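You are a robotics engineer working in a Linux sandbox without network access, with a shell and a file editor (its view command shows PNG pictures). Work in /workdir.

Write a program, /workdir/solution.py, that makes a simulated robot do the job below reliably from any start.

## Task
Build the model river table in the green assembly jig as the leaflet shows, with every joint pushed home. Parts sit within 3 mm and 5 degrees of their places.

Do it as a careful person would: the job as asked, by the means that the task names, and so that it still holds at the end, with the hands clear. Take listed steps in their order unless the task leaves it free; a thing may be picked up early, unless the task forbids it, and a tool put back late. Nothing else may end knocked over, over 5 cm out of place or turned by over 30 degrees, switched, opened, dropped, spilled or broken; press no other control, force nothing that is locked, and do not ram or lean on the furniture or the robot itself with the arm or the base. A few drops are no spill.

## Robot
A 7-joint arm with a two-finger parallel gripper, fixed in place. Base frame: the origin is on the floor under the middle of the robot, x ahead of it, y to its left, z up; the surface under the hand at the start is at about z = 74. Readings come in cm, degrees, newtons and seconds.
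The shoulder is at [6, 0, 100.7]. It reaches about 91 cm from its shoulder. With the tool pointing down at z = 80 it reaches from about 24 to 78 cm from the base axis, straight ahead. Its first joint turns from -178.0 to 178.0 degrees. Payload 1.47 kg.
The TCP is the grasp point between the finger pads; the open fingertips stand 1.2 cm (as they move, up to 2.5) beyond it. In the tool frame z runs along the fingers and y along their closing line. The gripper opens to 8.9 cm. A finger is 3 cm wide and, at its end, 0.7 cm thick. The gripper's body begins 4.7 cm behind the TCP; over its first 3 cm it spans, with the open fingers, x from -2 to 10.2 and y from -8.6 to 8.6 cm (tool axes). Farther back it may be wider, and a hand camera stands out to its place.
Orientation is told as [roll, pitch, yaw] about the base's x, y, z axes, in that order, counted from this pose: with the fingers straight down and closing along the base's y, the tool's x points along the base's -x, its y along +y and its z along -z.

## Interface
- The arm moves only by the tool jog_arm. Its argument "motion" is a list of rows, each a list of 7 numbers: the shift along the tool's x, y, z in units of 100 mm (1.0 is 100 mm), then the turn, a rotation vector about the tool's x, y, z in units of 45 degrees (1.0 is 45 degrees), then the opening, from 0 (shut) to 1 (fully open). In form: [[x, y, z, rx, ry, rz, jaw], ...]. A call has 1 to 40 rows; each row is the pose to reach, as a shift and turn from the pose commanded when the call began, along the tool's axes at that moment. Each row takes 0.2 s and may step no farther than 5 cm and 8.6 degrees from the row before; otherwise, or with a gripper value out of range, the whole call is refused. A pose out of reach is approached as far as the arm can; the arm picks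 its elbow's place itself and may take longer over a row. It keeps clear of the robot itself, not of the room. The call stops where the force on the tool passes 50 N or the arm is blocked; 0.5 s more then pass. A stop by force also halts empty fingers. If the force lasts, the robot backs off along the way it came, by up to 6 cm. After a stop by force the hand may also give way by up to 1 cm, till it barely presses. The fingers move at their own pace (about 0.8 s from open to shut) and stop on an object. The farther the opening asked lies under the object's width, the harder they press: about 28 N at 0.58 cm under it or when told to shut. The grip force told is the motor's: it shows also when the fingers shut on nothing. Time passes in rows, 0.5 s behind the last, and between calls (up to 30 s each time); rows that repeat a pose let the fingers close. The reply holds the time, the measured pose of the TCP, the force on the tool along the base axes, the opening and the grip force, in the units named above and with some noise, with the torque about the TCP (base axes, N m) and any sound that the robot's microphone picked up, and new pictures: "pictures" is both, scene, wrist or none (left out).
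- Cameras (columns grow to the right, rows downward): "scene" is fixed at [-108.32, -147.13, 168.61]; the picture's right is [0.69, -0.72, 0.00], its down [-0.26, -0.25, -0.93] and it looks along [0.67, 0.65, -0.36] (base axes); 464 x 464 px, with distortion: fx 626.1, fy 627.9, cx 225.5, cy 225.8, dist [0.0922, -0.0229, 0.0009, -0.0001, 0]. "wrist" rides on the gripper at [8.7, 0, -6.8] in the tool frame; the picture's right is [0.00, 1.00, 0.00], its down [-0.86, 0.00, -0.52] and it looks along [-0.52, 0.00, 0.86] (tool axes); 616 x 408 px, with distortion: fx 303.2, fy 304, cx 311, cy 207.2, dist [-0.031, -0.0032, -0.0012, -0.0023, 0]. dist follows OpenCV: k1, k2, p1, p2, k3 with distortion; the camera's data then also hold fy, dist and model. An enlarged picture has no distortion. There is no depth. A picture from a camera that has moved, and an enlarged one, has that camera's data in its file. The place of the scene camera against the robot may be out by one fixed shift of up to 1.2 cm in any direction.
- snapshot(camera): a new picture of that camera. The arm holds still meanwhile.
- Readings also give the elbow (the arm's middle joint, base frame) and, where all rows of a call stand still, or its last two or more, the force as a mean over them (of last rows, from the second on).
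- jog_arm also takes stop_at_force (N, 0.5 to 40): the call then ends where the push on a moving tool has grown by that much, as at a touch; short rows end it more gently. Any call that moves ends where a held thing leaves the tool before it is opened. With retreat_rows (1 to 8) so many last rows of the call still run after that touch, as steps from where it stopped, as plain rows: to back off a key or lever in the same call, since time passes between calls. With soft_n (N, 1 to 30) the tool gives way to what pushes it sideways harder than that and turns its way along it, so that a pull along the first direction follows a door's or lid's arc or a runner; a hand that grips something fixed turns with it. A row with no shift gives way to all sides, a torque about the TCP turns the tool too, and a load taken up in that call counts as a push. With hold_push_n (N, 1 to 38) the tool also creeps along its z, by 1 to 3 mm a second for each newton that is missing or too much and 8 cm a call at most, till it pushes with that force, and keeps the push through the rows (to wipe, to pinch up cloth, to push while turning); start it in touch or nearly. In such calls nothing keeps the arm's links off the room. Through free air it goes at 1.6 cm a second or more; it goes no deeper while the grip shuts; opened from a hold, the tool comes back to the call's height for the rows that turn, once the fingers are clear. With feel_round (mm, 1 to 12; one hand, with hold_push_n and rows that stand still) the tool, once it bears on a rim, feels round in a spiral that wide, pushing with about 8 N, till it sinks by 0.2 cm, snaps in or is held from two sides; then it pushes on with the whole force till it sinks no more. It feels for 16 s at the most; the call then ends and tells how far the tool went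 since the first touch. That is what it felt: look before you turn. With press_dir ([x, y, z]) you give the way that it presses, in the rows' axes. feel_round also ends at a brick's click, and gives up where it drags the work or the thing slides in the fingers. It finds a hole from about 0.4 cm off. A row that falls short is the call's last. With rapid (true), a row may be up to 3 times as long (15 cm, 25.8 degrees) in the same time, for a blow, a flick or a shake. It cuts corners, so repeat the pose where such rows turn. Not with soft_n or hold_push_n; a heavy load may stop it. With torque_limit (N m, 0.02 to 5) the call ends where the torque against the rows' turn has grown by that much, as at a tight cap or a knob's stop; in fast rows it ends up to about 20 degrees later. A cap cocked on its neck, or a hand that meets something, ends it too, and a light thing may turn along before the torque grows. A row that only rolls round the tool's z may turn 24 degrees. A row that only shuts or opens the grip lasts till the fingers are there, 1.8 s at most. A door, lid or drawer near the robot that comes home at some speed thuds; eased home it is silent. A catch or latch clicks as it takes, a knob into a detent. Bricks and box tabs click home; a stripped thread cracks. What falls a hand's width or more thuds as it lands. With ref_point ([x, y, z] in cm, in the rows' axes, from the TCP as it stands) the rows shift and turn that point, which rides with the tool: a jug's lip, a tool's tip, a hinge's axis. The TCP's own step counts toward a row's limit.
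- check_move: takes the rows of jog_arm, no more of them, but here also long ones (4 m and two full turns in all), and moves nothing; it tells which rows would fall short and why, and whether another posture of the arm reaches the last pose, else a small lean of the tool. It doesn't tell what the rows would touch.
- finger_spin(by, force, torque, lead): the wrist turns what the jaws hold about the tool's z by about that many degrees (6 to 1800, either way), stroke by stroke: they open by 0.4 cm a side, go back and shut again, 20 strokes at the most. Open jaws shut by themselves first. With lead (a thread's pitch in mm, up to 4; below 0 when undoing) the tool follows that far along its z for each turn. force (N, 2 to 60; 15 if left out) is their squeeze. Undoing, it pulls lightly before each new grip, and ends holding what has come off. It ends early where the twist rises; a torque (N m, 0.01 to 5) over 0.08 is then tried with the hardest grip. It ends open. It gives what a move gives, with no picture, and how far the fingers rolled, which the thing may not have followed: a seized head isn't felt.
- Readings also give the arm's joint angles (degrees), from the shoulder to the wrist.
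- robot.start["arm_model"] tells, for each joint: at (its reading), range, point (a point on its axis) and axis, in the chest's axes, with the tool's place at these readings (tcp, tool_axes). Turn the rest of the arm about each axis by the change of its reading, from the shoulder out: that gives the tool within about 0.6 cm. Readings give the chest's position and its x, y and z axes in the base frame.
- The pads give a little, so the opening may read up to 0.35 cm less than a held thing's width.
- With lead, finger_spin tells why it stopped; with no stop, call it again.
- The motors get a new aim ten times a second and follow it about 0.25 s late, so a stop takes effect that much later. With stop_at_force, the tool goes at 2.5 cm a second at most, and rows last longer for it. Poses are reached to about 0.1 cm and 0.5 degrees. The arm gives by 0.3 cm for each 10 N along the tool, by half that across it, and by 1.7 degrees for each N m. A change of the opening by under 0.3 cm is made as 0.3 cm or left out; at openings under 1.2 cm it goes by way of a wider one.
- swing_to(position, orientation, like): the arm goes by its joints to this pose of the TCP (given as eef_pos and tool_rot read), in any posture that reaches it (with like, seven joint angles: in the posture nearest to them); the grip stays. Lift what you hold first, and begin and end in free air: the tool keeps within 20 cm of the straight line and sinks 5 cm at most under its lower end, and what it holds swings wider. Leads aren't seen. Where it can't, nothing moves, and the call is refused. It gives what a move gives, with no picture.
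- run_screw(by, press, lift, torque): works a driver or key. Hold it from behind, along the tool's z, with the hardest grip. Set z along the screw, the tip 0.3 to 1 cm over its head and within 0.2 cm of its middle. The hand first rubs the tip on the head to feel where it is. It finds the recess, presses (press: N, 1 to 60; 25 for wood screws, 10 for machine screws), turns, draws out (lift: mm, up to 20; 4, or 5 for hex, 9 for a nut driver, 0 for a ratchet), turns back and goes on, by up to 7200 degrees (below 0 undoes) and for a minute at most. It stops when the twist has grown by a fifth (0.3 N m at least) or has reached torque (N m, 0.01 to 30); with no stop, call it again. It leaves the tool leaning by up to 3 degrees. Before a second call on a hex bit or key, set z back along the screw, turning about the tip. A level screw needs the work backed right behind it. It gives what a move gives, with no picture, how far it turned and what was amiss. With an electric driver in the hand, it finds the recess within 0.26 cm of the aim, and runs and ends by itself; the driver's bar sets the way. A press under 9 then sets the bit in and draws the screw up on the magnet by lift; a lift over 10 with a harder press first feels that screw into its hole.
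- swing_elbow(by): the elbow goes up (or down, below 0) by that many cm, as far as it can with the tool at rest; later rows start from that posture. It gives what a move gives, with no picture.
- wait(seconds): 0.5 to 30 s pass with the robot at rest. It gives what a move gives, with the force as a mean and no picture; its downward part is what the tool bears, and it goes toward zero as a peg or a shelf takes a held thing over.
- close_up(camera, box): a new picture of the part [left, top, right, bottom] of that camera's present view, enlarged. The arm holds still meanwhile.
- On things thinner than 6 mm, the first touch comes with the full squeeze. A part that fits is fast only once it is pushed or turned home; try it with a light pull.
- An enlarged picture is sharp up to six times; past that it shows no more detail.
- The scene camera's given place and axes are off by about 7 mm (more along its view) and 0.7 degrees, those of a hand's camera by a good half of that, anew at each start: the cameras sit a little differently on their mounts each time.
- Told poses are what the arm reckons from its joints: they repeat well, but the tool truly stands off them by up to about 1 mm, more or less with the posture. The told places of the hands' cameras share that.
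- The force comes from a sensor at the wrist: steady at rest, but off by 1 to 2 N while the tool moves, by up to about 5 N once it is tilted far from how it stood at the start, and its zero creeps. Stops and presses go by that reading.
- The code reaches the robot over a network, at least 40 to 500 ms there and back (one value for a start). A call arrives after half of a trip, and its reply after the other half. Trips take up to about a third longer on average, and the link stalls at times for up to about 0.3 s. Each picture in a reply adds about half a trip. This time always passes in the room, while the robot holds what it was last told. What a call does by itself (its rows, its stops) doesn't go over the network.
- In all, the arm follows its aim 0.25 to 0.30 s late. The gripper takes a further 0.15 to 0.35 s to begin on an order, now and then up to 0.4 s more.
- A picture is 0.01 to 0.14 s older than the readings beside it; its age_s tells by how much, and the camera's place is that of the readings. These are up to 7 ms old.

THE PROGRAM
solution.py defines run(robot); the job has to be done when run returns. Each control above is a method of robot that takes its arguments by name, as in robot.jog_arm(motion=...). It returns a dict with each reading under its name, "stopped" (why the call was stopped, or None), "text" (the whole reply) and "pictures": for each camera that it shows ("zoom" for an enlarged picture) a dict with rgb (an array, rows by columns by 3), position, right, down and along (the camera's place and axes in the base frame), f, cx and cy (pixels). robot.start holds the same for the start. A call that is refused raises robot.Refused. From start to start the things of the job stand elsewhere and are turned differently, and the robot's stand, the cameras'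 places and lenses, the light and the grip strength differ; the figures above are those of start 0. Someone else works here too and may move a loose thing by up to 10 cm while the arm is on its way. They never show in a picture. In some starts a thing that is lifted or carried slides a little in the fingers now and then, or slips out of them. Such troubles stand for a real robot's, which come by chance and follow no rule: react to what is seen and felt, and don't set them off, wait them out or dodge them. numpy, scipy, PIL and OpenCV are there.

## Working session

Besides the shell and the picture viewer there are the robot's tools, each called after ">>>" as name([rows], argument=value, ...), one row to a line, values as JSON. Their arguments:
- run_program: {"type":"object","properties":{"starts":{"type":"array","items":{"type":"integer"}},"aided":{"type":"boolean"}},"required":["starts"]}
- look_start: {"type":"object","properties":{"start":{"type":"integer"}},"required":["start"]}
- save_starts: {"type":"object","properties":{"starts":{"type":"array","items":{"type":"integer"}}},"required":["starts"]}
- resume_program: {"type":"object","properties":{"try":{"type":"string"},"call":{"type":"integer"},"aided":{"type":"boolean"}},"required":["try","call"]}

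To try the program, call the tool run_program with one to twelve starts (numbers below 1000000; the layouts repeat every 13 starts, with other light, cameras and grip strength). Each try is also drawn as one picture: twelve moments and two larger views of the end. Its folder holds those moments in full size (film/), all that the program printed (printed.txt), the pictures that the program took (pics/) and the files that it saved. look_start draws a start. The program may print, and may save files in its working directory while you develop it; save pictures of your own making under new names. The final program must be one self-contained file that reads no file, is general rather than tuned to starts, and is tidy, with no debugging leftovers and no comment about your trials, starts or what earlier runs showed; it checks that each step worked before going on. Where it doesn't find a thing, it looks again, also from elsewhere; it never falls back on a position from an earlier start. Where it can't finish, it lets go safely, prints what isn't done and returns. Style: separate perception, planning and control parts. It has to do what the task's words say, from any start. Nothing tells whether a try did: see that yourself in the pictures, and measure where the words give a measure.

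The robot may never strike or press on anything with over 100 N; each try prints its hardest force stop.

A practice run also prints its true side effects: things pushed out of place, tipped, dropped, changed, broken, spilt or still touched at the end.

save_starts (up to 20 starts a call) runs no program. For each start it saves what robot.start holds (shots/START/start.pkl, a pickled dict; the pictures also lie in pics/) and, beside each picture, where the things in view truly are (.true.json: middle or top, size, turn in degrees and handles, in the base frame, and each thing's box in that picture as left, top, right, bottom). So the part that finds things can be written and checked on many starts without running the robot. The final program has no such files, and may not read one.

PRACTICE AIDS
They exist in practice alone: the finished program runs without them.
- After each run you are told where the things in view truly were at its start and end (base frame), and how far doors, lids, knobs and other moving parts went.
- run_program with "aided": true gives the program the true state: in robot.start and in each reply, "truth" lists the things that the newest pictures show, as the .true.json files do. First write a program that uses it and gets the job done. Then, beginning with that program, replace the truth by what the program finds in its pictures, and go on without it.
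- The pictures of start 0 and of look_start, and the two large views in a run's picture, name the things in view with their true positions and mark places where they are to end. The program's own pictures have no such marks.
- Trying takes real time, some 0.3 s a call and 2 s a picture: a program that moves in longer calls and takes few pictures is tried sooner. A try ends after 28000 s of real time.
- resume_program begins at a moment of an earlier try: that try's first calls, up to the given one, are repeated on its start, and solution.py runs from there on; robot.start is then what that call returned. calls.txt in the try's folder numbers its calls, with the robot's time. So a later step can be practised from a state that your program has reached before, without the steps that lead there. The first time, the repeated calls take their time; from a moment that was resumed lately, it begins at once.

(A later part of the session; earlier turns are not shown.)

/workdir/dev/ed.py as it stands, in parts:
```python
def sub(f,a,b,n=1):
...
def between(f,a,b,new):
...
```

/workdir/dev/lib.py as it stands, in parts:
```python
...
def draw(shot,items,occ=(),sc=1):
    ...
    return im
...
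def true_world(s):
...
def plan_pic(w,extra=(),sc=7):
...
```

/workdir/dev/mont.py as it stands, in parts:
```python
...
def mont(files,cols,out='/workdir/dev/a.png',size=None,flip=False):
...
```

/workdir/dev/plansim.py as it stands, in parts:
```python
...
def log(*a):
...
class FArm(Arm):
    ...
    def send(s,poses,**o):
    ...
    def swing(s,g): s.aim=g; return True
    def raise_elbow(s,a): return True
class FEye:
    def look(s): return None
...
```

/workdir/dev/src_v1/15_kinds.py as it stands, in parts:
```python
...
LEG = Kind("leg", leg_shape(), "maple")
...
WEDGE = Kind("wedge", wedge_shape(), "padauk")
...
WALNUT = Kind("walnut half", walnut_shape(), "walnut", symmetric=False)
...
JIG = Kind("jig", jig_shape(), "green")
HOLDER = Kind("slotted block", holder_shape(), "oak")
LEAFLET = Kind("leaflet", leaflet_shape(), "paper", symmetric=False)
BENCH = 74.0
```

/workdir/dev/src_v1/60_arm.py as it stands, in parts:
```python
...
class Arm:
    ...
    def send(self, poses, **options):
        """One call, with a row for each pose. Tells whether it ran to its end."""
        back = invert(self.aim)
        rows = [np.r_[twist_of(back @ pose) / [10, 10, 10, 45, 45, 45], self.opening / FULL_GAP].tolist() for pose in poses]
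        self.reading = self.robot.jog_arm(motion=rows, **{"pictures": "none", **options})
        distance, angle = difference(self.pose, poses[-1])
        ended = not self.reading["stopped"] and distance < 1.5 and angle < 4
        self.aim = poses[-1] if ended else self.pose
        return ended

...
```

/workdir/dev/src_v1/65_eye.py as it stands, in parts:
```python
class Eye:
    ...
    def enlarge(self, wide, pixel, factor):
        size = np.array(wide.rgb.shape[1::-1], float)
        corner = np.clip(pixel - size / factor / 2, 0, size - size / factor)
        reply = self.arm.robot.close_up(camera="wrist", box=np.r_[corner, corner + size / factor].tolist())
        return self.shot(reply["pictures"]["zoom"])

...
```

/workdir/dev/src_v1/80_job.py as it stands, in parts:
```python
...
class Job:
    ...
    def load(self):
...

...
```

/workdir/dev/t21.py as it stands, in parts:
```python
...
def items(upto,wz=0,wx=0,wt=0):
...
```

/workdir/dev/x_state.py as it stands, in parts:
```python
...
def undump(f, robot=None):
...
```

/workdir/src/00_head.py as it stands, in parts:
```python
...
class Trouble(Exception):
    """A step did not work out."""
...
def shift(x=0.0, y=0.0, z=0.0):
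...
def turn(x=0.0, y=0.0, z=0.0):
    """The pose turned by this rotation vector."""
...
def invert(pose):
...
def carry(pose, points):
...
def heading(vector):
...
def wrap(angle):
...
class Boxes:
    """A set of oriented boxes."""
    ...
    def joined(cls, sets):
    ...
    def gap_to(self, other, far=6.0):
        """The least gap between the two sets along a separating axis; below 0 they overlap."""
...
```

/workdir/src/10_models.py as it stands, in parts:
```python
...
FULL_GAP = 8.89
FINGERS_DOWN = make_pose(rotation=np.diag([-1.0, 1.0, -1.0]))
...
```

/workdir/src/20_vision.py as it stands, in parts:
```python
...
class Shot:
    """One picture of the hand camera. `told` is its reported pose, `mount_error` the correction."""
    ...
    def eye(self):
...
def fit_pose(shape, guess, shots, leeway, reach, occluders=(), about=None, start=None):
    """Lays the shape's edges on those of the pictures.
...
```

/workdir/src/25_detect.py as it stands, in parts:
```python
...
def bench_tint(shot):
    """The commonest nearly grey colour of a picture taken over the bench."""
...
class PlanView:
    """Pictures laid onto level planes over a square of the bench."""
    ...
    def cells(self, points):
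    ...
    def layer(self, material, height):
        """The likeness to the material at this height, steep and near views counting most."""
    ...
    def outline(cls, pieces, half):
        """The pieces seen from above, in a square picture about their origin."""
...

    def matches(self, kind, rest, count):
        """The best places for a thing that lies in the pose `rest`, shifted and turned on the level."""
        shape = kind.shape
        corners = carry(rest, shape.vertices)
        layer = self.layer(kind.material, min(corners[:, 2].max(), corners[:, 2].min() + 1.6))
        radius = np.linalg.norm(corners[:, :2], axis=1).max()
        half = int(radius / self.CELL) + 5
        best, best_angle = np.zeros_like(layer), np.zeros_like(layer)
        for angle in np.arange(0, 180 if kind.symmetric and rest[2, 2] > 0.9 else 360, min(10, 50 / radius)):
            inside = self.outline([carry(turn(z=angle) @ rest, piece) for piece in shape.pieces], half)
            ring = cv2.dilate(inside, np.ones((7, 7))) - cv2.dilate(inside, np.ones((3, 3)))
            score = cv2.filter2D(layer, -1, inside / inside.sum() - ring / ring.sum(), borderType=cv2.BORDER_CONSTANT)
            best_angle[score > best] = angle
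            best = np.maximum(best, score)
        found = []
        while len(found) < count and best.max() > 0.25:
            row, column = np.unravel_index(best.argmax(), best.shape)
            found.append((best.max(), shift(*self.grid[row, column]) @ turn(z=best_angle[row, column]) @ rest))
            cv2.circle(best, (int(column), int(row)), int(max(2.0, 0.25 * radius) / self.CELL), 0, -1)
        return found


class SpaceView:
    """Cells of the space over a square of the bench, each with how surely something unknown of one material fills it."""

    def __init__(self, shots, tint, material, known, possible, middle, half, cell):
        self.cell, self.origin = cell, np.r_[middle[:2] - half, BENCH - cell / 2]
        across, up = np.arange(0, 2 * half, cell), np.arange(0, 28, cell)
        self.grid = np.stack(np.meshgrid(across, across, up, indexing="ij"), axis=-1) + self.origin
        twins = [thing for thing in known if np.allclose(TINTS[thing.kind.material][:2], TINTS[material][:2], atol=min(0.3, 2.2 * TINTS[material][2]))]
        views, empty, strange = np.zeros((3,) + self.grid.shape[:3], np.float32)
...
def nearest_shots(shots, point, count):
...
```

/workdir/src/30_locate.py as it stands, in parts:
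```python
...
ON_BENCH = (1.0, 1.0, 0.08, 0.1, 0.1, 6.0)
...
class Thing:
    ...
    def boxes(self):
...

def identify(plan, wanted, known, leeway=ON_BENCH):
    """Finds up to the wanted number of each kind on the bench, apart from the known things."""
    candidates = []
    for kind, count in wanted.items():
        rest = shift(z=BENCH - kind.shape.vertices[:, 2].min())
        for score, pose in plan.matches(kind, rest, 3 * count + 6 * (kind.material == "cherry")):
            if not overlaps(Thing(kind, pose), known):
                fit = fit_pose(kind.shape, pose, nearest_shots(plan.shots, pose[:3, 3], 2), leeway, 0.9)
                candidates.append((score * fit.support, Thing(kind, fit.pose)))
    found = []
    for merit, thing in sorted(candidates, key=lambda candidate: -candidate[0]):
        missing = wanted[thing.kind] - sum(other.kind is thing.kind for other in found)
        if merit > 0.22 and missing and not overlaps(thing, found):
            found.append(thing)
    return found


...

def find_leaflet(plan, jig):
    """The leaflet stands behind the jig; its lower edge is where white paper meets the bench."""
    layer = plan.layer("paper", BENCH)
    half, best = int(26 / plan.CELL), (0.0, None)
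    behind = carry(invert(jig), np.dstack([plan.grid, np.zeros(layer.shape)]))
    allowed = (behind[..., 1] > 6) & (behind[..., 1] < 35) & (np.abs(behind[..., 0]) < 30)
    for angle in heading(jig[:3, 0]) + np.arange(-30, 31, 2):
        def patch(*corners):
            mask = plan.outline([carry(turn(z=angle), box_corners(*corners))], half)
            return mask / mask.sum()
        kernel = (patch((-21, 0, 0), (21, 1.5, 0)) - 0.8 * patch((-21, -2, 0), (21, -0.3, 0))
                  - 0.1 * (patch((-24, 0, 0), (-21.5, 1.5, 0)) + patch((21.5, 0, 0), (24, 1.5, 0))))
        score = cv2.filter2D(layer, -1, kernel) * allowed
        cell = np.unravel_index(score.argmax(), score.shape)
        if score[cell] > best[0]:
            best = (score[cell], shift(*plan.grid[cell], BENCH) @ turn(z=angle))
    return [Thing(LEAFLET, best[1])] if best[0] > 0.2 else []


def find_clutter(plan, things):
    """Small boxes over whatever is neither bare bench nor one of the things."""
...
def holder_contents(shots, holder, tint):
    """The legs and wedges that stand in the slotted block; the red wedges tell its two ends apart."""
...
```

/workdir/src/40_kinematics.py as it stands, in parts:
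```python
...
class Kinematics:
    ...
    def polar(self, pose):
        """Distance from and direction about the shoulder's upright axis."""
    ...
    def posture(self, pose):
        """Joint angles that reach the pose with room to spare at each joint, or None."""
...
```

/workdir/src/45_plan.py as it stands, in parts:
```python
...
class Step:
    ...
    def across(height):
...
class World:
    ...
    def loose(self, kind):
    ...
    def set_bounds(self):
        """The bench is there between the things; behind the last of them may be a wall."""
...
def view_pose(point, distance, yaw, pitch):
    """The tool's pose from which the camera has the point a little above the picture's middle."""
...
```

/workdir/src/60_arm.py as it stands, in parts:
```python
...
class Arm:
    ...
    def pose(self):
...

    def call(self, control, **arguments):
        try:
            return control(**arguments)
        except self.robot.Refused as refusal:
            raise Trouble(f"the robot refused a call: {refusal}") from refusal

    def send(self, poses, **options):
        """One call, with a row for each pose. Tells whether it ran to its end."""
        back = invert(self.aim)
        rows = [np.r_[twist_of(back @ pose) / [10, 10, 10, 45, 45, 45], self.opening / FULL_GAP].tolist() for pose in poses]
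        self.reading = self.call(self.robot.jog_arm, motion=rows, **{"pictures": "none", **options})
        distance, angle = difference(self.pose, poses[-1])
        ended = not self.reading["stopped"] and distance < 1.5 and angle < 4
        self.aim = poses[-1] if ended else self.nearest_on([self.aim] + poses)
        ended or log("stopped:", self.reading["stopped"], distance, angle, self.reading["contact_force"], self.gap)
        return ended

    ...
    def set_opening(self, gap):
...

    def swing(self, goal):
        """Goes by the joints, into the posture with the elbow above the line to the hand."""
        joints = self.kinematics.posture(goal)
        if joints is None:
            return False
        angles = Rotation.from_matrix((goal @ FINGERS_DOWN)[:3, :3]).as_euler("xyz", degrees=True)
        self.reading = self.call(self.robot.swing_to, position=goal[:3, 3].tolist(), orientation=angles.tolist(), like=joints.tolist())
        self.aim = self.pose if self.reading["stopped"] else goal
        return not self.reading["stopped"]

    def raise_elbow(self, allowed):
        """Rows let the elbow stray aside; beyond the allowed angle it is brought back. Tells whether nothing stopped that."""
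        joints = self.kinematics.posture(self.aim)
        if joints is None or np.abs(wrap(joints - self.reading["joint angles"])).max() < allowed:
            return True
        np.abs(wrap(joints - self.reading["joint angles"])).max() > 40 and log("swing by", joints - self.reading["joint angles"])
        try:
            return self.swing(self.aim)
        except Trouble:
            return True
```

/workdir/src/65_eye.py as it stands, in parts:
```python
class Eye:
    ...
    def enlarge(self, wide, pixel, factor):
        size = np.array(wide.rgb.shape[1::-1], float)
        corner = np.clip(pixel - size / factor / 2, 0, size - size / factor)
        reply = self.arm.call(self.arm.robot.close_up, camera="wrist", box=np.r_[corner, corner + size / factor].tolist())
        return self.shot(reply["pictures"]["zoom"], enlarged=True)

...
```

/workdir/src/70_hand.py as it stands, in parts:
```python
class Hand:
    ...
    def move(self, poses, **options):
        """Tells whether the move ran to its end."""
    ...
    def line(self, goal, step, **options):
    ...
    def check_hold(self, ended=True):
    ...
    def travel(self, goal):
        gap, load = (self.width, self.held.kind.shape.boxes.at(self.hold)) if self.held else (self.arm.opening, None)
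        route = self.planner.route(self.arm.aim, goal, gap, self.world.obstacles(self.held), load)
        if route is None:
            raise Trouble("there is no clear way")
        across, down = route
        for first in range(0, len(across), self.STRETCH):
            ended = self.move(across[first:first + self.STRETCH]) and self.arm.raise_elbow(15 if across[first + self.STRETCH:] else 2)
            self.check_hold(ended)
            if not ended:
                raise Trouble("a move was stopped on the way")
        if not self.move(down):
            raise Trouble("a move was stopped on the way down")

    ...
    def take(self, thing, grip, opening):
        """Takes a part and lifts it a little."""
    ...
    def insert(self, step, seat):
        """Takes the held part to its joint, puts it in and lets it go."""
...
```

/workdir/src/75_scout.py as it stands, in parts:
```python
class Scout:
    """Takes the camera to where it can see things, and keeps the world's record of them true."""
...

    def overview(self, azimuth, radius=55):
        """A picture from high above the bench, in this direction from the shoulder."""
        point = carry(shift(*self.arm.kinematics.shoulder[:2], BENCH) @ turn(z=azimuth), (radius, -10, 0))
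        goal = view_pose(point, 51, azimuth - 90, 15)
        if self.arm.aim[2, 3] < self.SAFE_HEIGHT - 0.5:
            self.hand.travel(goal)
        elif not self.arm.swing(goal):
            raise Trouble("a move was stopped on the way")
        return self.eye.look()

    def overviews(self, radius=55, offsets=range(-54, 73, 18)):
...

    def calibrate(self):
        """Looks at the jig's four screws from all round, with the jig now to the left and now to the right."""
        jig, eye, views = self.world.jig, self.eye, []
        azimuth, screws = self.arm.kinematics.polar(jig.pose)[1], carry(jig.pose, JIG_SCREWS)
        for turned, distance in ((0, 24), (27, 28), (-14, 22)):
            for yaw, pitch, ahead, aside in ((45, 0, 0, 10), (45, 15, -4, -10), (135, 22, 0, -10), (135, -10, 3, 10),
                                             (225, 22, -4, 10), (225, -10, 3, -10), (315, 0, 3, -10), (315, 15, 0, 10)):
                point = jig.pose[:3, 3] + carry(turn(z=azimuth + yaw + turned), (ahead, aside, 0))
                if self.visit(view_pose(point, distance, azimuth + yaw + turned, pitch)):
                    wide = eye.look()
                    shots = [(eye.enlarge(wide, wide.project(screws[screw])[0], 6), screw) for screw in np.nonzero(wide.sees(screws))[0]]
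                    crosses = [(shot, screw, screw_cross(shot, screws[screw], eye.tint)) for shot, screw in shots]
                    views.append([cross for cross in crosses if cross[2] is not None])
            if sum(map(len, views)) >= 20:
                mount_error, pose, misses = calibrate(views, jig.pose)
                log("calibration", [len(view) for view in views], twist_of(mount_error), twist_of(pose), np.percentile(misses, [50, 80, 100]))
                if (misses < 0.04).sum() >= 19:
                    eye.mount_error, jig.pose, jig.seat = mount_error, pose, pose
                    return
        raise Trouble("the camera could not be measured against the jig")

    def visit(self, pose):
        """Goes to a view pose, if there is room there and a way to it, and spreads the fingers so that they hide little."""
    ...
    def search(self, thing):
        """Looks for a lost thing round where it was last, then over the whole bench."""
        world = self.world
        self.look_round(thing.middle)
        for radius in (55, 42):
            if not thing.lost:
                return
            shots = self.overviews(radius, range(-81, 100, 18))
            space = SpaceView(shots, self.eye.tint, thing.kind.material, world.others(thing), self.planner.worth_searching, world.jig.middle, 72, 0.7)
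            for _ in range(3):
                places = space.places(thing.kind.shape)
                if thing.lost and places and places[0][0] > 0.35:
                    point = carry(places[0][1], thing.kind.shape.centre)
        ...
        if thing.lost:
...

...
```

View /workdir/runs/029_start4/film.png

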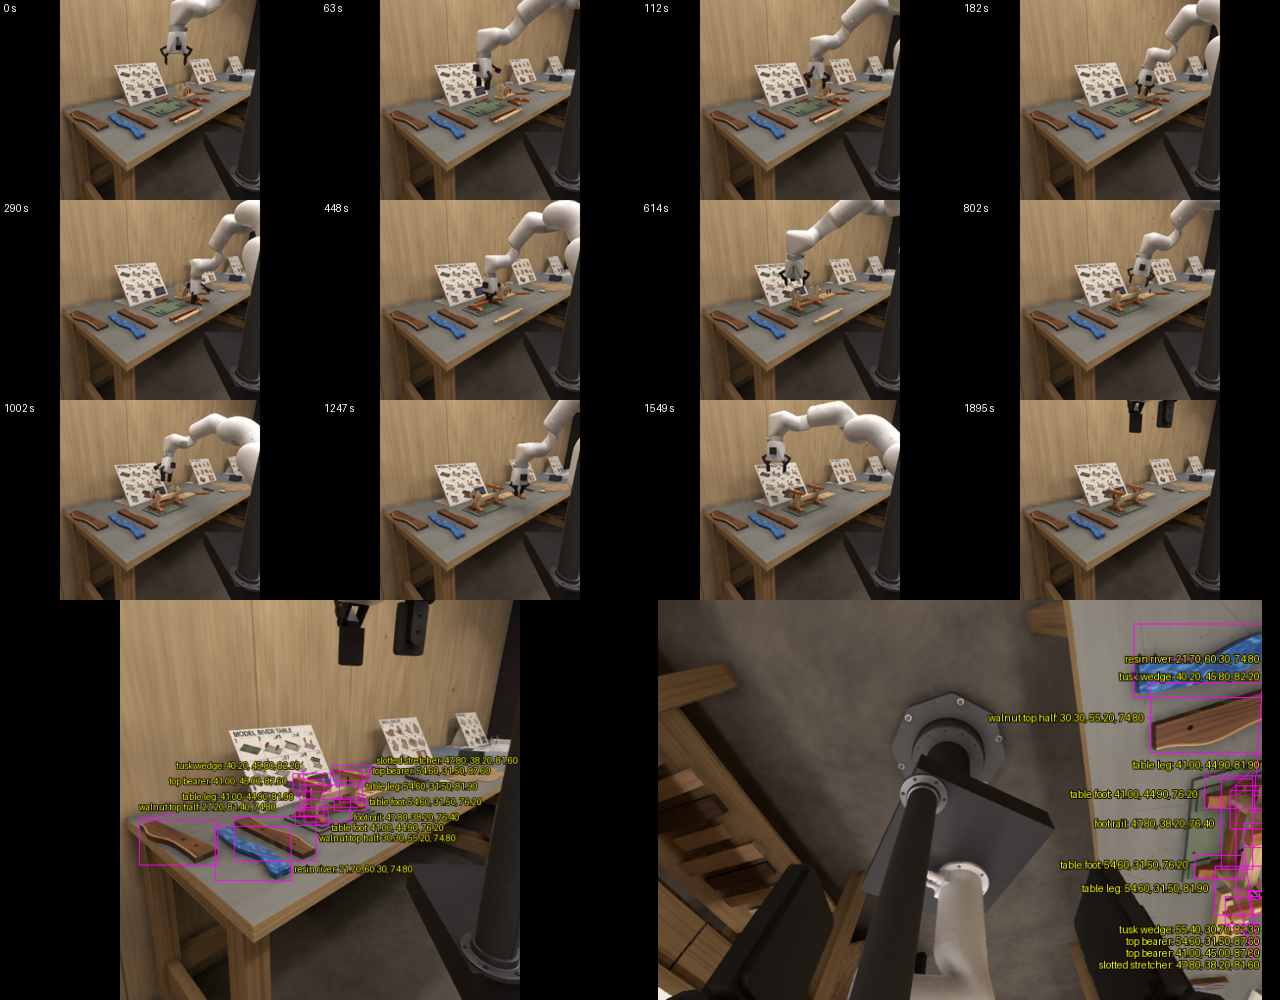

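```bash
cd /workdir; grep -n "wedge over\|wedge down\|^spread\|pressed\|Setback\|====\|inspect wedge\|calibration\|swing by" runs/029_start12/printed.txt runs/029_start4/printed.txt | cut -c6-200; cd dev; python3 - <<'EOF'
from lib import *
from t29 import *
j=undump('/workdir/runs/029_start4/c0905.pkl'); w=j.world; pl=j.planner
for t in w.things: print(t.kind.name,t.middle,heading(t.pose[:3,0]),t.seat is not None,t.lost, pl.kinematics.polar(t.pose))
print(pl.kinematics.shoulder)
cv2.imwrite('a.png',plan_pic(w))
w2,pl2=true_world(4)
for t in w2.things: print(t.kind.name,t.middle,heading(t.pose[:3,0]))
EOF
```

```text
029_start12/printed.txt:2:calibration [4, 4, 3, 4, 3, 4, 4, 4] [-0.1  -0.14  0.57 -0.   -0.08  0.16] [ 50.85   3.21  74.95   0.13  -0.01 -90.  ] [0.   0.   0.01]
029_start12/printed.txt:4:==== step 0 foot t 122.5
029_start12/printed.txt:15:==== relocate foot t 196.3
029_start12/printed.txt:25:==== step 1 foot t 244.5
029_start12/printed.txt:35:==== step 2 foot rail t 305.1
029_start12/printed.txt:46:==== step 3 leg t 375.1
029_start12/printed.txt:55:spread [ 9.6   0.02  1.28  0.31  0.12 89.75] [0.5, 1.4, 0.2]
029_start12/printed.txt:58:==== step 4 leg t 430.6
029_start12/printed.txt:67:spread [ -9.62  -0.05   1.26   0.23  -0.27 -90.11] [0.2, -1.6, 0.2]
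029_start12/printed.txt:70:==== step 5 stretcher t 493.8
029_start12/printed.txt:79:spread [-0.02  0.03  5.56  0.08  0.07 -0.11] [-0.2, 0.0, 0.2]
029_start12/printed.txt:82:==== step 6 wedge t 573.9
029_start12/printed.txt:89:wedge over -0.08 0 [ 10.64  -0.07   8.23   5.85  -0.56 179.9 ] [-0.4, -0.1, -0.1]
029_start12/printed.txt:90:wedge down True [ 10.59  -0.08   5.25   5.85  -0.72 179.88] [-0.5, -0.3, 0.0]
029_start12/printed.txt:91:[k31] inspect wedge [ 0.01 -0.04  0.02  1.28  0.62 -2.99] 0.78 0.52 23.2 0.04
029_start12/printed.txt:99:[k38] inspect wedge [ 0.04 -0.1   0.05  1.09  0.57 -2.47] 0.72 0.36 32.5 0.02
029_start12/printed.txt:101:==== step 7 wedge t 687.5
029_start12/printed.txt:108:wedge over -0.08 0 [-10.63  -0.     8.23   0.38  -3.73  -0.41] [0.1, -0.1, -0.1]
029_start12/printed.txt:109:wedge down True [-10.58  -0.06   5.24   0.38  -3.83  -0.41] [0.0, -0.3, 0.2]
029_start12/printed.txt:111:[k42] inspect wedge [-0.05 -0.04  0.48  0.56 -0.37  0.32] 0.7 0.37 50.0 0.03
029_start12/printed.txt:112:pressed 0.48 -0.42 [0.1, -0.1, 0.7]
029_start12/printed.txt:113:[k43] inspect wedge [ 0.02 -0.07  0.07  0.64 -0.32  0.22] 0.56 0.44 23.8 0.04
029_start12/printed.txt:121:[k50] inspect wedge [-0.11 -0.12 -0.03 -0.81 -0.98 -1.77] 0.73 0.31 16.9 0.04
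029_start12/printed.txt:122:[k51] inspect wedge [ 0.01 -0.05  0.06  0.4  -0.03  0.09] 0.69 0.43 29.9 0.02
029_start12/printed.txt:124:==== step 8 bearer t 868.5
029_start12/printed.txt:133:spread [  9.54  -0.05  11.11  -0.01  -0.04 -89.87] [0.0, -0.3, -0.2]
029_start12/printed.txt:136:==== step 9 bearer t 949.3
029_start12/printed.txt:145:spread [ -9.58   0.    11.1    0.05   0.07 -90.13] [0.0, -0.5, 0.1]
029_start12/printed.txt:154:[k66] inspect wedge [-0.12 -0.03 -0.    1.85 -1.99 -0.08] 0.71 0.54 22.9 0.03
029_start12/printed.txt:155:[k67] inspect wedge [0.05 0.01 0.03 0.66 1.11 0.47] 0.7 0.4 18.1 0.04
029_start12/printed.txt:159:==== step 10 walnut half t 1053.9
029_start12/printed.txt:172:==== step 11 walnut half t 1161.2
029_start12/printed.txt:195:==== step 12 river t 1287.3
029_start12/printed.txt:214:[k96] inspect wedge [-0.11 -0.   -0.04 -1.12 -1.48  2.47] 0.74 0.55 26.5 0.02
029_start12/printed.txt:216:[k97] inspect wedge [ 0.09  0.02 -0.14  0.63  1.02  0.06] 0.67 0.44 24.7 0.03
029_start4/printed.txt:2:calibration [1, 4, 3, 2, 3, 3, 4, 4] [ 0.31  0.06  0.98 -0.36  0.08 -0.25] [ 47.8   38.19  74.93   0.09  -0.03 -44.99] [0.   0.   0.01]
029_start4/printed.txt:4:==== relocate foot t 124.6
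029_start4/printed.txt:14:==== relocate bearer t 176.3
029_start4/printed.txt:23:==== relocate bearer t 222.7
029_start4/printed.txt:33:==== step 0 foot t 265.6
029_start4/printed.txt:44:==== step 1 foot t 337.2
029_start4/printed.txt:55:==== step 2 foot rail t 404.6
029_start4/printed.txt:71:==== step 3 leg t 488.5
029_start4/printed.txt:80:spread [ 9.58  0.    1.27  0.33  0.33 89.89] [-1.3, 1.8, 0.2]
029_start4/printed.txt:83:==== step 4 leg t 548.9
029_start4/printed.txt:92:spread [ -9.7   -0.07   1.31  -0.05  -0.19 -90.14] [0.6, -0.5, 0.4]
029_start4/printed.txt:95:==== step 5 stretcher t 618.0
029_start4/printed.txt:104:spread [  -0.06   -0.07    5.59    0.15   -0.2  -179.69] [0.0, 0.3, 0.3]
029_start4/printed.txt:107:==== step 6 wedge t 698.7
029_start4/printed.txt:114:wedge over -0.08 0 [  10.62   -0.03    8.2    -5.46   -0.53 -179.91] [-0.2, 0.0, 0.2]
029_start4/printed.txt:115:wedge down True [  10.59   -0.01    5.26   -5.46   -0.53 -179.91] [-0.4, 0.2, 0.3]
029_start4/printed.txt:116:[k39] inspect wedge [-0.02 -0.   -0.   -0.22  1.32  1.2 ] 0.6 0.33 23.0 0.06
029_start4/printed.txt:124:[k46] inspect wedge [ 0.03  0.04 -0.03  0.3   1.14  1.3 ] 0.73 0.44 26.5 0.03
029_start4/printed.txt:126:==== step 7 wedge t 815.7
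029_start4/printed.txt:133:wedge over -0.08 0 [-10.62   0.06   8.24   0.19  -3.45   0.05] [-0.4, 0.3, 0.4]
029_start4/printed.txt:134:wedge down True [-10.58   0.05   5.29   0.09  -3.45   0.03] [0.2, -0.2, 0.4]
029_start4/printed.txt:136:[k50] inspect wedge [-0.02 -0.05  0.37 -0.34 -0.4  -0.07] 0.62 0.39 43.2 0.03
029_start4/printed.txt:137:pressed 0.37 -0.26 [-0.1, 0.1, 0.3]
029_start4/printed.txt:138:[k51] inspect wedge [ 0.06 -0.08  0.06 -1.    0.02 -0.23] 0.58 0.37 24.8 0.04
029_start4/printed.txt:146:[k58] inspect wedge [-0.04  0.05 -0.03  0.42  0.27  1.79] 0.61 0.22 26.6 0.03
029_start4/printed.txt:147:[k59] inspect wedge [0.   0.   0.02 0.08 0.04 0.47] 0.67 0.38 21.2 0.03
029_start4/printed.txt:149:==== step 8 bearer t 985.6
029_start4/printed.txt:159:spread [ 9.6   0.02 11.19  0.02  0.   90.15] [-0.1, 0.4, -0.3]
029_start4/printed.txt:162:==== relocate bearer t 1071.7
029_start4/printed.txt:170:Setback: the bearer slipped out of the fingers.
029_start4/printed.txt:176:==== step 9 bearer t 1211.9
029_start4/printed.txt:184:spread [ -9.59   0.02  11.11  -0.06  -0.07 -90.26] [-0.6, 0.4, 0.5]
029_start4/printed.txt:195:[k79] inspect wedge [-0.15  0.11 -0.02  0.82 -1.33  1.66] 0.63 0.59 38.9 0.03
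029_start4/printed.txt:196:[k80] inspect wedge [ 0.01  0.03 -0.1  -0.49  0.72  0.02] 0.8 0.68 14.2 0.06
029_start4/printed.txt:200:Setback: the hand can't get at the walnut half.
029_start4/printed.txt:211:Setback: the robot refused a call: it found no way there; nothing moved.
029_start4/printed.txt:216:Setback: the robot refused a call: it found no way there; nothing moved.
029_start4/printed.txt:221:Setback: the robot refused a call: it found no way there; nothing moved.
jig [47.804 38.189 74.777] -44.98834006951138 True False (np.float64(56.621109318810475), np.float64(42.412793915421894))
leaflet [68.672 53.545 87.25 ] -41.13460583542512 False False (np.float64(75.66055961893812), np.float64(39.75582486530253))
walnut half [30.242 55.111 74.8  ] 45.99561977210129 False True (np.float64(60.553026947411574), np.float64(67.12647651862426))
foot rail [47.841 38.193 76.444] 135.019834923179 True False (np.float64(56.658800021038154), np.float64(42.38857908386131))
river [21.628 60.19  74.8  ] 43.2419972046846 False False (np.float64(62.18538506601672), np.float64(75.44491998250751))
foot [41.051 44.917 76.167] -135.08305167804093 True False (np.float64(56.97592928491982), np.float64(52.03447559782949))
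foot [54.602 31.43  76.158] -134.7586691516835 True False (np.float64(57.87657898386884), np.float64(32.888249453023))
stretcher [47.813 38.197 81.565] 134.94221412906833 True False (np.float64(56.636050000704465), np.float64(42.4125637282416))
slotted block [72.244 20.956 74.891] -42.809550747024446 False False (np.float64(69.48266773623533), np.float64(17.556395043882628))
bearer [54.577 31.455 87.558] 45.17848531595158 True False (np.float64(57.87399500228112), np.float64(32.93221778855477))
bearer [41.036 44.95  87.55 ] -134.727387728436 True False (np.float64(56.993998134683906), np.float64(52.05784173322081))
walnut half [31.725 58.295 74.8  ] -132.8388372423427 False False (np.float64(63.40600557765619), np.float64(65.35151046585233))
leg [54.571 31.471 81.856] 44.95810982104006 True False (np.float64(57.89136205308457), np.float64(32.911180835929905))
leg [41.068 44.923 81.849] -134.9667746025069 True False (np.float64(57.01137509228339), np.float64(52.01591921290073))
wedge [55.38  30.761 82.252] 136.71556698619693 True False (np.float64(58.192862949883235), np.float64(32.02012093798328))
wedge [40.218 45.802 82.171] -44.94799397549015 True False (np.float64(57.138021076178795), np.float64(53.119461596980436))
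[  6.    0.  100.7]
jig [47.597 38.12  74.75 ] -44.64706617348829
leaflet [69.462 53.218 87.25 ] -40.64706617348828
walnut half [30.3 55.2 74.8] 45.85461497068114
foot rail [35.4   28.    75.025] 133.71323426315067
foot [62.9 10.7 75.3] 73.15903237954358
foot [56.3 17.3 75.3] 31.294124386698616
river [21.7 60.3 74.8] 42.910581860797755
slotted block [72.2 20.9 75. ] -43.157176659031975
bearer [82.7   4.8  75.55] 95.82001993575648
bearer [60.3  40.5  75.55] 144.16310303857475
stretcher [31.9 25.3 75.1] 136.07942889413442
walnut half [27.2 81.4 74.8] -128.4232785580485
leg [66.7  26.   80.49] 46.84465712634075
leg [70.3  22.6  80.49] 46.84465712634075
wedge [74.2 19.  77.4] -43.157176659031975
wedge [77.4 16.  77.4] -43.157176659031975
```

```bash
cd /workdir && ls runs/029_start4/pics | head -24 | tr '\n' ' '; cat runs/029_start4/pics/$(ls runs/029_start4/pics | grep json | sed -n 3p); head -30 runs/029_start4/calls.txt | tr '\n' ';'; cat dev/mont.py; cat dev/show.py
```

```text
000_scene.json 000_scene.png 000_wrist.json 000_wrist.png 006_wrist.json 006_wrist.png 008_wrist.json 008_wrist.png 011_wrist.json 011_wrist.png 013_wrist.json 013_wrist.png 016_wrist.json 016_wrist.png 019_wrist.json 019_wrist.png 021_wrist.json 021_wrist.png 024_wrist.json 024_wrist.png 026_wrist.json 026_wrist.png 037_wrist.json 037_wrist.png {"position": [42.6, 41.02, 123.9], "right": [0.6693, 0.743, 0.0029], "down": [0.7123, -0.6427, 0.2819], "along": [0.2114, -0.1866, -0.9594], "f": 303.2, "cx": 311.0, "cy": 207.2, "fy": 304.0, "dist": [-0.031, -0.0032, -0.0012, -0.0023, 0], "model": "radial", "age_s": 0.038}1 0.9 s jog_arm;2 2.0 s jog_arm;3 3.4 s jog_arm;4 5.1 s swing_to;5 6.4 s jog_arm;6 9.2 s swing_to;7 10.6 s jog_arm;8 12.1 s swing_to;9 13.4 s jog_arm;10 15.6 s swing_to;11 17.7 s jog_arm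;12 19.8 s swing_to;13 21.9 s jog_arm;14 24.1 s swing_to;15 26.1 s jog_arm;16 28.4 s swing_to;17 30.4 s jog_arm;18 31.9 s swing_to;19 33.2 s jog_arm;20 34.6 s swing_to;21 35.9 s jog_arm;22 54.7 s jog_arm;23 58.0 s jog_arm;24 59.6 s swing_to;25 62.9 s jog_arm;26 64.4 s jog_arm;27 65.7 s swing_to;28 66.6 s jog_arm;29 68.0 s jog_arm;30 68.3 s close_up;import sys,cv2,numpy as np
def mont(files,cols,out='/workdir/dev/a.png',size=None,flip=False):
    im=[cv2.imread(f) if isinstance(f,str) else f for f in files]
    if flip: im=[i[::-1,::-1] for i in im]
    h=max(i.shape[0] for i in im); w=max(i.shape[1] for i in im)
    if size: im=[cv2.resize(i,size,interpolation=cv2.INTER_AREA) for i in im]; w,h=size
    im=[cv2.copyMakeBorder(i,0,h-i.shape[0],0,w-i.shape[1],0) for i in im]
    while len(im)%cols: im.append(im[0]*0)
    cv2.imwrite(out,np.vstack([np.hstack(im[i:i+cols]) for i in range(0,len(im),cols)]))
if __name__=='__main__':
    mont(sys.argv[3:],int(sys.argv[2]),'/workdir/dev/'+sys.argv[1]+'.png')
# show.py RUN COLS k[:i,j]... [-n no overlay] [-w wide only]
from lib import *
def load_k(run,k):
    d=undump(glob.glob(f'/workdir/runs/{run}/k{int(k):03d}_*')[0])
    if isinstance(d['shots'],int): d['shots']=undump(glob.glob(f"/workdir/runs/{run}/k{d['shots']:03d}_*")[0])['shots']
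    return d
if __name__=='__main__':
    run,cols=sys.argv[1],int(sys.argv[2]); ims=[]
    for a in sys.argv[3:]:
        if a[0]=='-': continue
        k,_,idx=a.partition(':'); d=load_k(run,k); t=d['thing']
        shots=[d['shots'][int(i)] for i in idx.split(',')] if idx else [s for s in d['shots'] if not('-w' in sys.argv and s.enlarged)]
        for s in shots: ims.append(draw(s,[] if '-n' in sys.argv else [(t.kind.shape,d['pose'])],occluding(d['world'].others(t),t)))
    mont(ims,cols)
```

```bash
cd /workdir/dev && cat > surv.py <<'EOF'
# offline replay of the survey's stock-taking from a run's pictures
from lib import *
import json,os
def run_shots(run,n=9):
    fs=sorted(glob.glob(f'/workdir/runs/{run}/pics/*_wrist.json'),key=lambda f:int(os.path.basename(f).split('_')[0]))
    out=[]
    for f in fs[:n+1]:
        p=json.load(open(f)); p['rgb']=cv2.imread(f[:-5]+'.png')[...,::-1].copy(); out.append(Shot(p,np.eye(4),8.88))
    return out
if __name__=='__main__':
    sh=run_shots(sys.argv[1]); tint=bench_tint(sh[0]); shots=sh[2:]
    j=undump(sorted(glob.glob(f'/workdir/runs/{sys.argv[1]}/c0*.pkl'))[0]); w=j.world
    plan=PlanView(shots,tint,w.jig.middle,72)
    kind=WALNUT; rest=shift(z=BENCH)
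    for score,pose in plan.matches(kind,rest,6):
        fit = fit_pose(kind.shape, pose, nearest_shots(plan.shots, pose[:3, 3], 2), Scout.UNCALIBRATED, 0.9)
        print(round(score,2),pose[:3,3],heading(pose[:3,0]),'->',fit.pose[:3,3],round(fit.support,2),round(fit.weakest,2),round(fit.seen))
    mont([draw(s,[(t.kind.shape,t.pose) for t in w.things]) for s in shots],3)
    cv2.imwrite('b.png',(plan.layer('walnut',75.6)*255).astype(np.uint8))
EOF
python3 surv.py 029_start4
```

```text
0.83 [28.904 55.589 74.   ] 45.2733154296875 -> [28.829 55.712 75.41 ] 0.68 0.46 288
0.64 [32.204 57.389 74.   ] -133.6334228515625 -> [32.055 57.932 74.248] 0.37 0.03 284
0.63 [26.504 52.889 74.   ] 48.50712585449219 -> [28.813 55.693 75.404] 0.66 0.44 290
0.53 [34.604 60.089 74.   ] -133.6334228515625 -> [33.939 59.84  73.868] 0.33 0.05 290
0.5 [24.104 50.189 74.   ] 48.50712585449219 -> [25.466 51.576 74.33 ] 0.33 0.1 288
0.44 [37.004 62.789 74.   ] -133.6334228515625 -> [37.64  63.955 74.821] 0.26 0.02 279
```

View /workdir/dev/a.png

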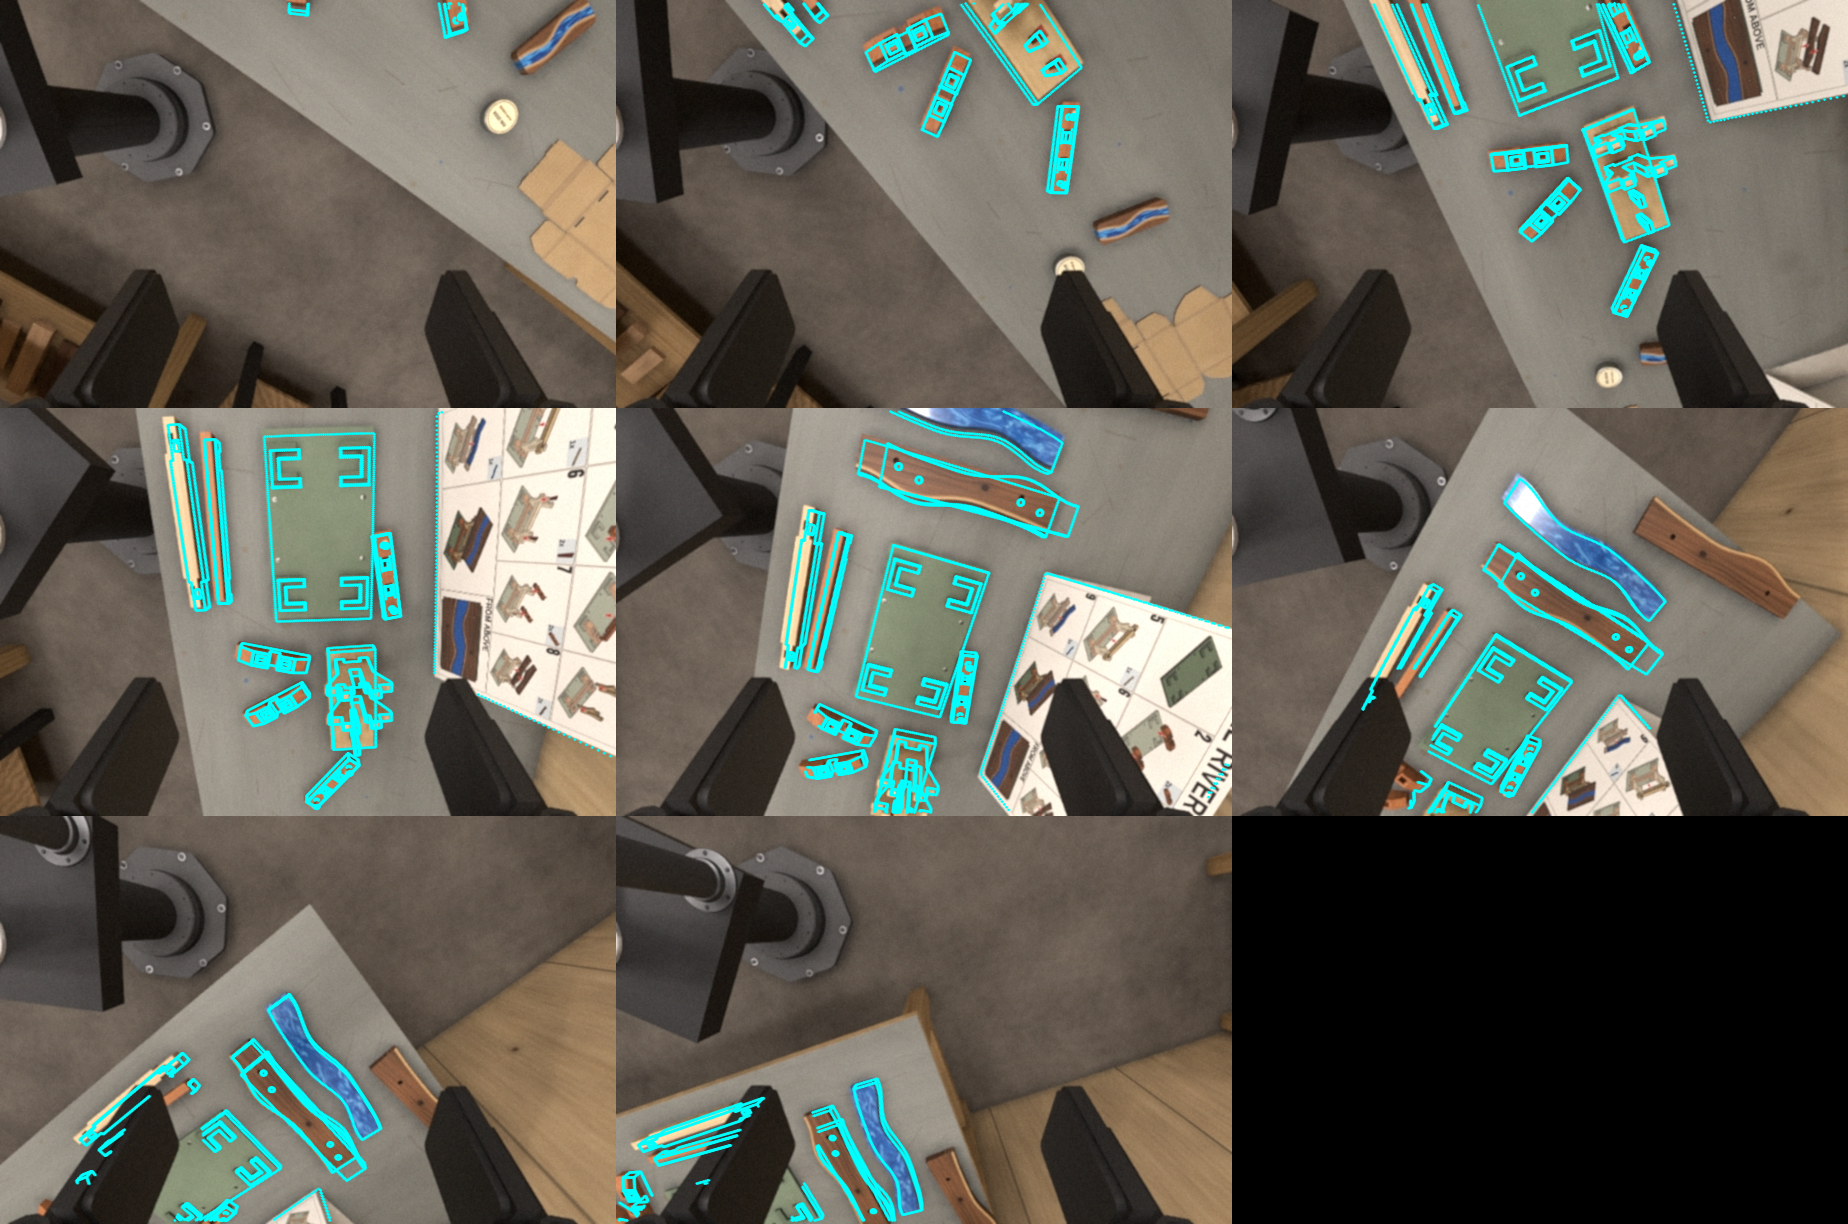

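```bash
cd /workdir && cat > /tmp/e7.py <<'EOF'
import sys; sys.path.insert(0,'/workdir/dev')
from ed import *
between('src/25_detect.py','    def matches(self','class SpaceView','''    def matches(self, kind, known, count):
        """The best places for a thing that stands upright on the bench, apart from the known things."""
        shape = kind.shape
        rest = shift(z=BENCH - shape.vertices[:, 2].min())
        layer = self.layer(kind.material, BENCH + min(shape.size[2], 1.6))
        for corners in Boxes.joined(thing.boxes for thing in known if thing.kind not in (LEAFLET, LEG, WEDGE)).corners().reshape(-1, 8, 3):
            cv2.fillConvexPoly(layer, cv2.convexHull(self.cells(corners).round().astype(np.int32)), 0)
        radius = np.linalg.norm(shape.vertices[:, :2], axis=1).max()
        half = int(radius / self.CELL) + 5
        best, best_angle = np.zeros_like(layer), np.zeros_like(layer)
        for angle in np.arange(0, 180 if kind.symmetric else 360, min(10, 50 / radius)):
            inside = self.outline([carry(turn(z=angle), piece) for piece in shape.pieces], half)
            ring = cv2.dilate(inside, np.ones((7, 7))) - cv2.dilate(inside, np.ones((3, 3)))
            score = cv2.filter2D(layer, -1, inside / inside.sum() - ring / ring.sum(), borderType=cv2.BORDER_CONSTANT)
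            best_angle[score > best] = angle
            best = np.maximum(best, score)
        found = []
        while len(found) < count and best.max() > 0.25:
            row, column = np.unravel_index(best.argmax(), best.shape)
            found.append((best.max(), shift(*self.grid[row, column]) @ turn(z=best_angle[row, column]) @ rest))
            cv2.circle(best, (int(column), int(row)), int(max(2.0, 0.25 * radius) / self.CELL), 0, -1)
        return found


''')
between('src/30_locate.py','def identify(','def find_leaflet(','''def identify(plan, wanted, known, leeway):
    """Finds up to the wanted number of each kind on the bench, apart from the known things."""
    candidates = []
    for kind, count in wanted.items():
        for score, pose in plan.matches(kind, known, 3 * count + 6 * (kind.material == "cherry")):
            shots = nearest_shots(plan.shots, pose[:3, 3], 3)
            fit = max((fit_pose(kind.shape, guess, shots, leeway, 0.9) for guess in turned_about(kind, pose)), key=lambda fit: fit.support)
            level = shift(*fit.pose[:2, 3], pose[2, 3]) @ turn(z=heading(fit.pose[:3, 0]))
            candidates.append((score * fit.support, fit, Thing(kind, level)))
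    found = []
    for merit, fit, thing in sorted(candidates, key=lambda candidate: -candidate[0]):
        missing = wanted[thing.kind] - sum(other.kind is thing.kind for other in found)
        free = all(thing.boxes.gap_to(other.boxes) > -0.7 for other in known + found)
        if merit > 0.15 and fit.support > 0.42 and missing and free:
            log("identified", thing.kind.name, thing.middle, merit, fit.support, fit.weakest)
            found.append(thing)
    return found


def turned_about(kind, pose):
    """The pose and, for a thing whose ends differ, the one with the ends swapped."""
    middle = shift(*kind.shape.centre)
    return [pose] if kind.symmetric else [pose, pose @ middle @ turn(z=180) @ invert(middle)]


''')
between('src/75_scout.py','    def overview(self','    def calibrate(self','''    def overviews(self, azimuths, radius=55):
        """Pictures from high above the bench, in those of these directions from the shoulder that the arm can take."""
        arm = self.arm
        for azimuth in azimuths:
            point = carry(shift(*arm.kinematics.shoulder[:2], BENCH) @ turn(z=azimuth), (radius, -10, 0))
            goal = view_pose(point, 51, azimuth - 90, 15)
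            if self.visit(goal) if arm.aim[2, 3] < self.SAFE_HEIGHT - 0.5 else arm.swing(goal):
                yield self.eye.look()

    def sweep(self, radius, offsets=range(-72, 91, 18)):
        return list(self.overviews(self.arm.kinematics.polar(self.world.jig.pose)[1] + np.array(offsets), radius))

    def find_jig(self):
        start = self.arm.kinematics.polar(self.arm.aim)[1]
        for shot in self.overviews(start + np.array([0, 25, -25, 50, -50, 75, -75, 100, -100])):
            if found := identify(PlanView([shot], self.eye.tint, shot.eye, 45), {JIG: 1}, [], self.UNCALIBRATED):
                return found[0]
        raise Trouble("the jig is nowhere to be seen")

    def survey(self):
        """Finds the jig, the leaflet and the parts, and measures how the camera sits on the hand."""
        arm, world, eye = self.arm, self.world, self.eye
        arm.set_opening(FULL_GAP)
        self.hand.line(shift(z=max(0, self.SAFE_HEIGHT - arm.aim[2, 3])) @ arm.aim, 3.0)
        jig = world.jig = self.find_jig()
        plan = PlanView(self.sweep(55, range(-54, 73, 18)), eye.tint, jig.middle, 72)
        jig.pose = (identify(plan, {JIG: 1}, [], self.UNCALIBRATED) or [jig])[0].pose
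        jig.pose = max(jig.pose, jig.pose @ turn(z=180), key=lambda pose: pose[:2, 1] @ jig.middle[:2])
        self.take_stock(plan, self.UNCALIBRATED)
        self.calibrate()
        for shot in plan.shots:
            shot.pose = shot.told @ eye.mount_error
        self.take_stock(plan, ON_BENCH)
        for radius in (53, 42):
            if self.missing():
                plan.shots += self.sweep(radius, range(-81, 100, 18))
                self.take_stock(plan, ON_BENCH)
        if self.missing():
            raise Trouble("not found: " + ", ".join(kind.name for kind in self.missing()))
        world.clutter = find_clutter(plan, world.things)
        world.set_bounds()

    def missing(self):
        counts = {kind: count - len(self.world.loose(kind)) for kind, count in self.ON_THE_BENCH.items()}
        return {kind: count for kind, count in counts.items() if count}

    def take_stock(self, plan, leeway):
        """Lists afresh what the pictures show round the jig."""
        world = self.world
        world.things = [world.jig] + find_leaflet(plan, world.jig.pose)
        while found := identify(plan, self.missing(), world.things, leeway):
            world.things += found
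        for holder in world.loose(HOLDER):
            world.things += holder_contents(plan.shots, holder, self.eye.tint)

''')
sub('src/75_scout.py','''            shots = self.overviews(radius, range(-81, 100, 18))
''','''            shots = self.sweep(radius, range(-81, 100, 18))
''')
sub('src/75_scout.py','''    def sweep(self, radius, offsets=range(-72, 91, 18)):
''','''    def sweep(self, radius, offsets):
''')
between('src/60_arm.py','    def swing(self','    def raise_elbow(','''    def swing(self, goal):
        """Goes by the joints, into the posture with the elbow above the line to the hand; tells whether the arm could."""
        joints = self.kinematics.posture(goal)
        if joints is None:
            return False
        angles = Rotation.from_matrix((goal @ FINGERS_DOWN)[:3, :3]).as_euler("xyz", degrees=True)
        try:
            self.reading = self.robot.swing_to(position=goal[:3, 3].tolist(), orientation=angles.tolist(), like=joints.tolist())
        except self.robot.Refused:
            return False
        self.aim = self.pose if self.reading["stopped"] else goal
        if self.reading["stopped"]:
            raise Trouble("a swing was stopped on the way")
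        return True

''')
between('src/60_arm.py','    def raise_elbow(',None,'''    def raise_elbow(self, allowed):
        """Rows let the elbow stray aside; beyond the allowed angle it is brought back."""
        joints = self.kinematics.posture(self.aim)
        if joints is not None and np.abs(wrap(joints - self.reading["joint angles"])).max() > allowed:
            np.abs(wrap(joints - self.reading["joint angles"])).max() > 40 and log("swing by", joints - self.reading["joint angles"])
            self.swing(self.aim)


''')
sub('src/70_hand.py','''            ended = self.move(across[first:first + self.STRETCH]) and self.arm.raise_elbow(15 if across[first + self.STRETCH:] else 2)
            self.check_hold(ended)
            if not ended:
                raise Trouble("a move was stopped on the way")
''','''            if not self.move(across[first:first + self.STRETCH]):
                raise Trouble("a move was stopped on the way")
            self.arm.raise_elbow(15 if across[first + self.STRETCH:] else 2)
            self.check_hold()
''')
between('src/60_arm.py','    def call(self','    def send(self','')
sub('src/60_arm.py','''self.call(self.robot.jog_arm, motion=rows,''','''self.robot.jog_arm(motion=rows,''')
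sub('src/65_eye.py','''self.arm.call(self.arm.robot.close_up, camera=''','''self.arm.robot.close_up(camera=''')
EOF
python3 /tmp/e7.py; grep -n "resting\|overlaps" src/*.py dev/plansim.py dev/dropsim.py
```

```text
src/45_plan.py:564:def resting(pose):
```

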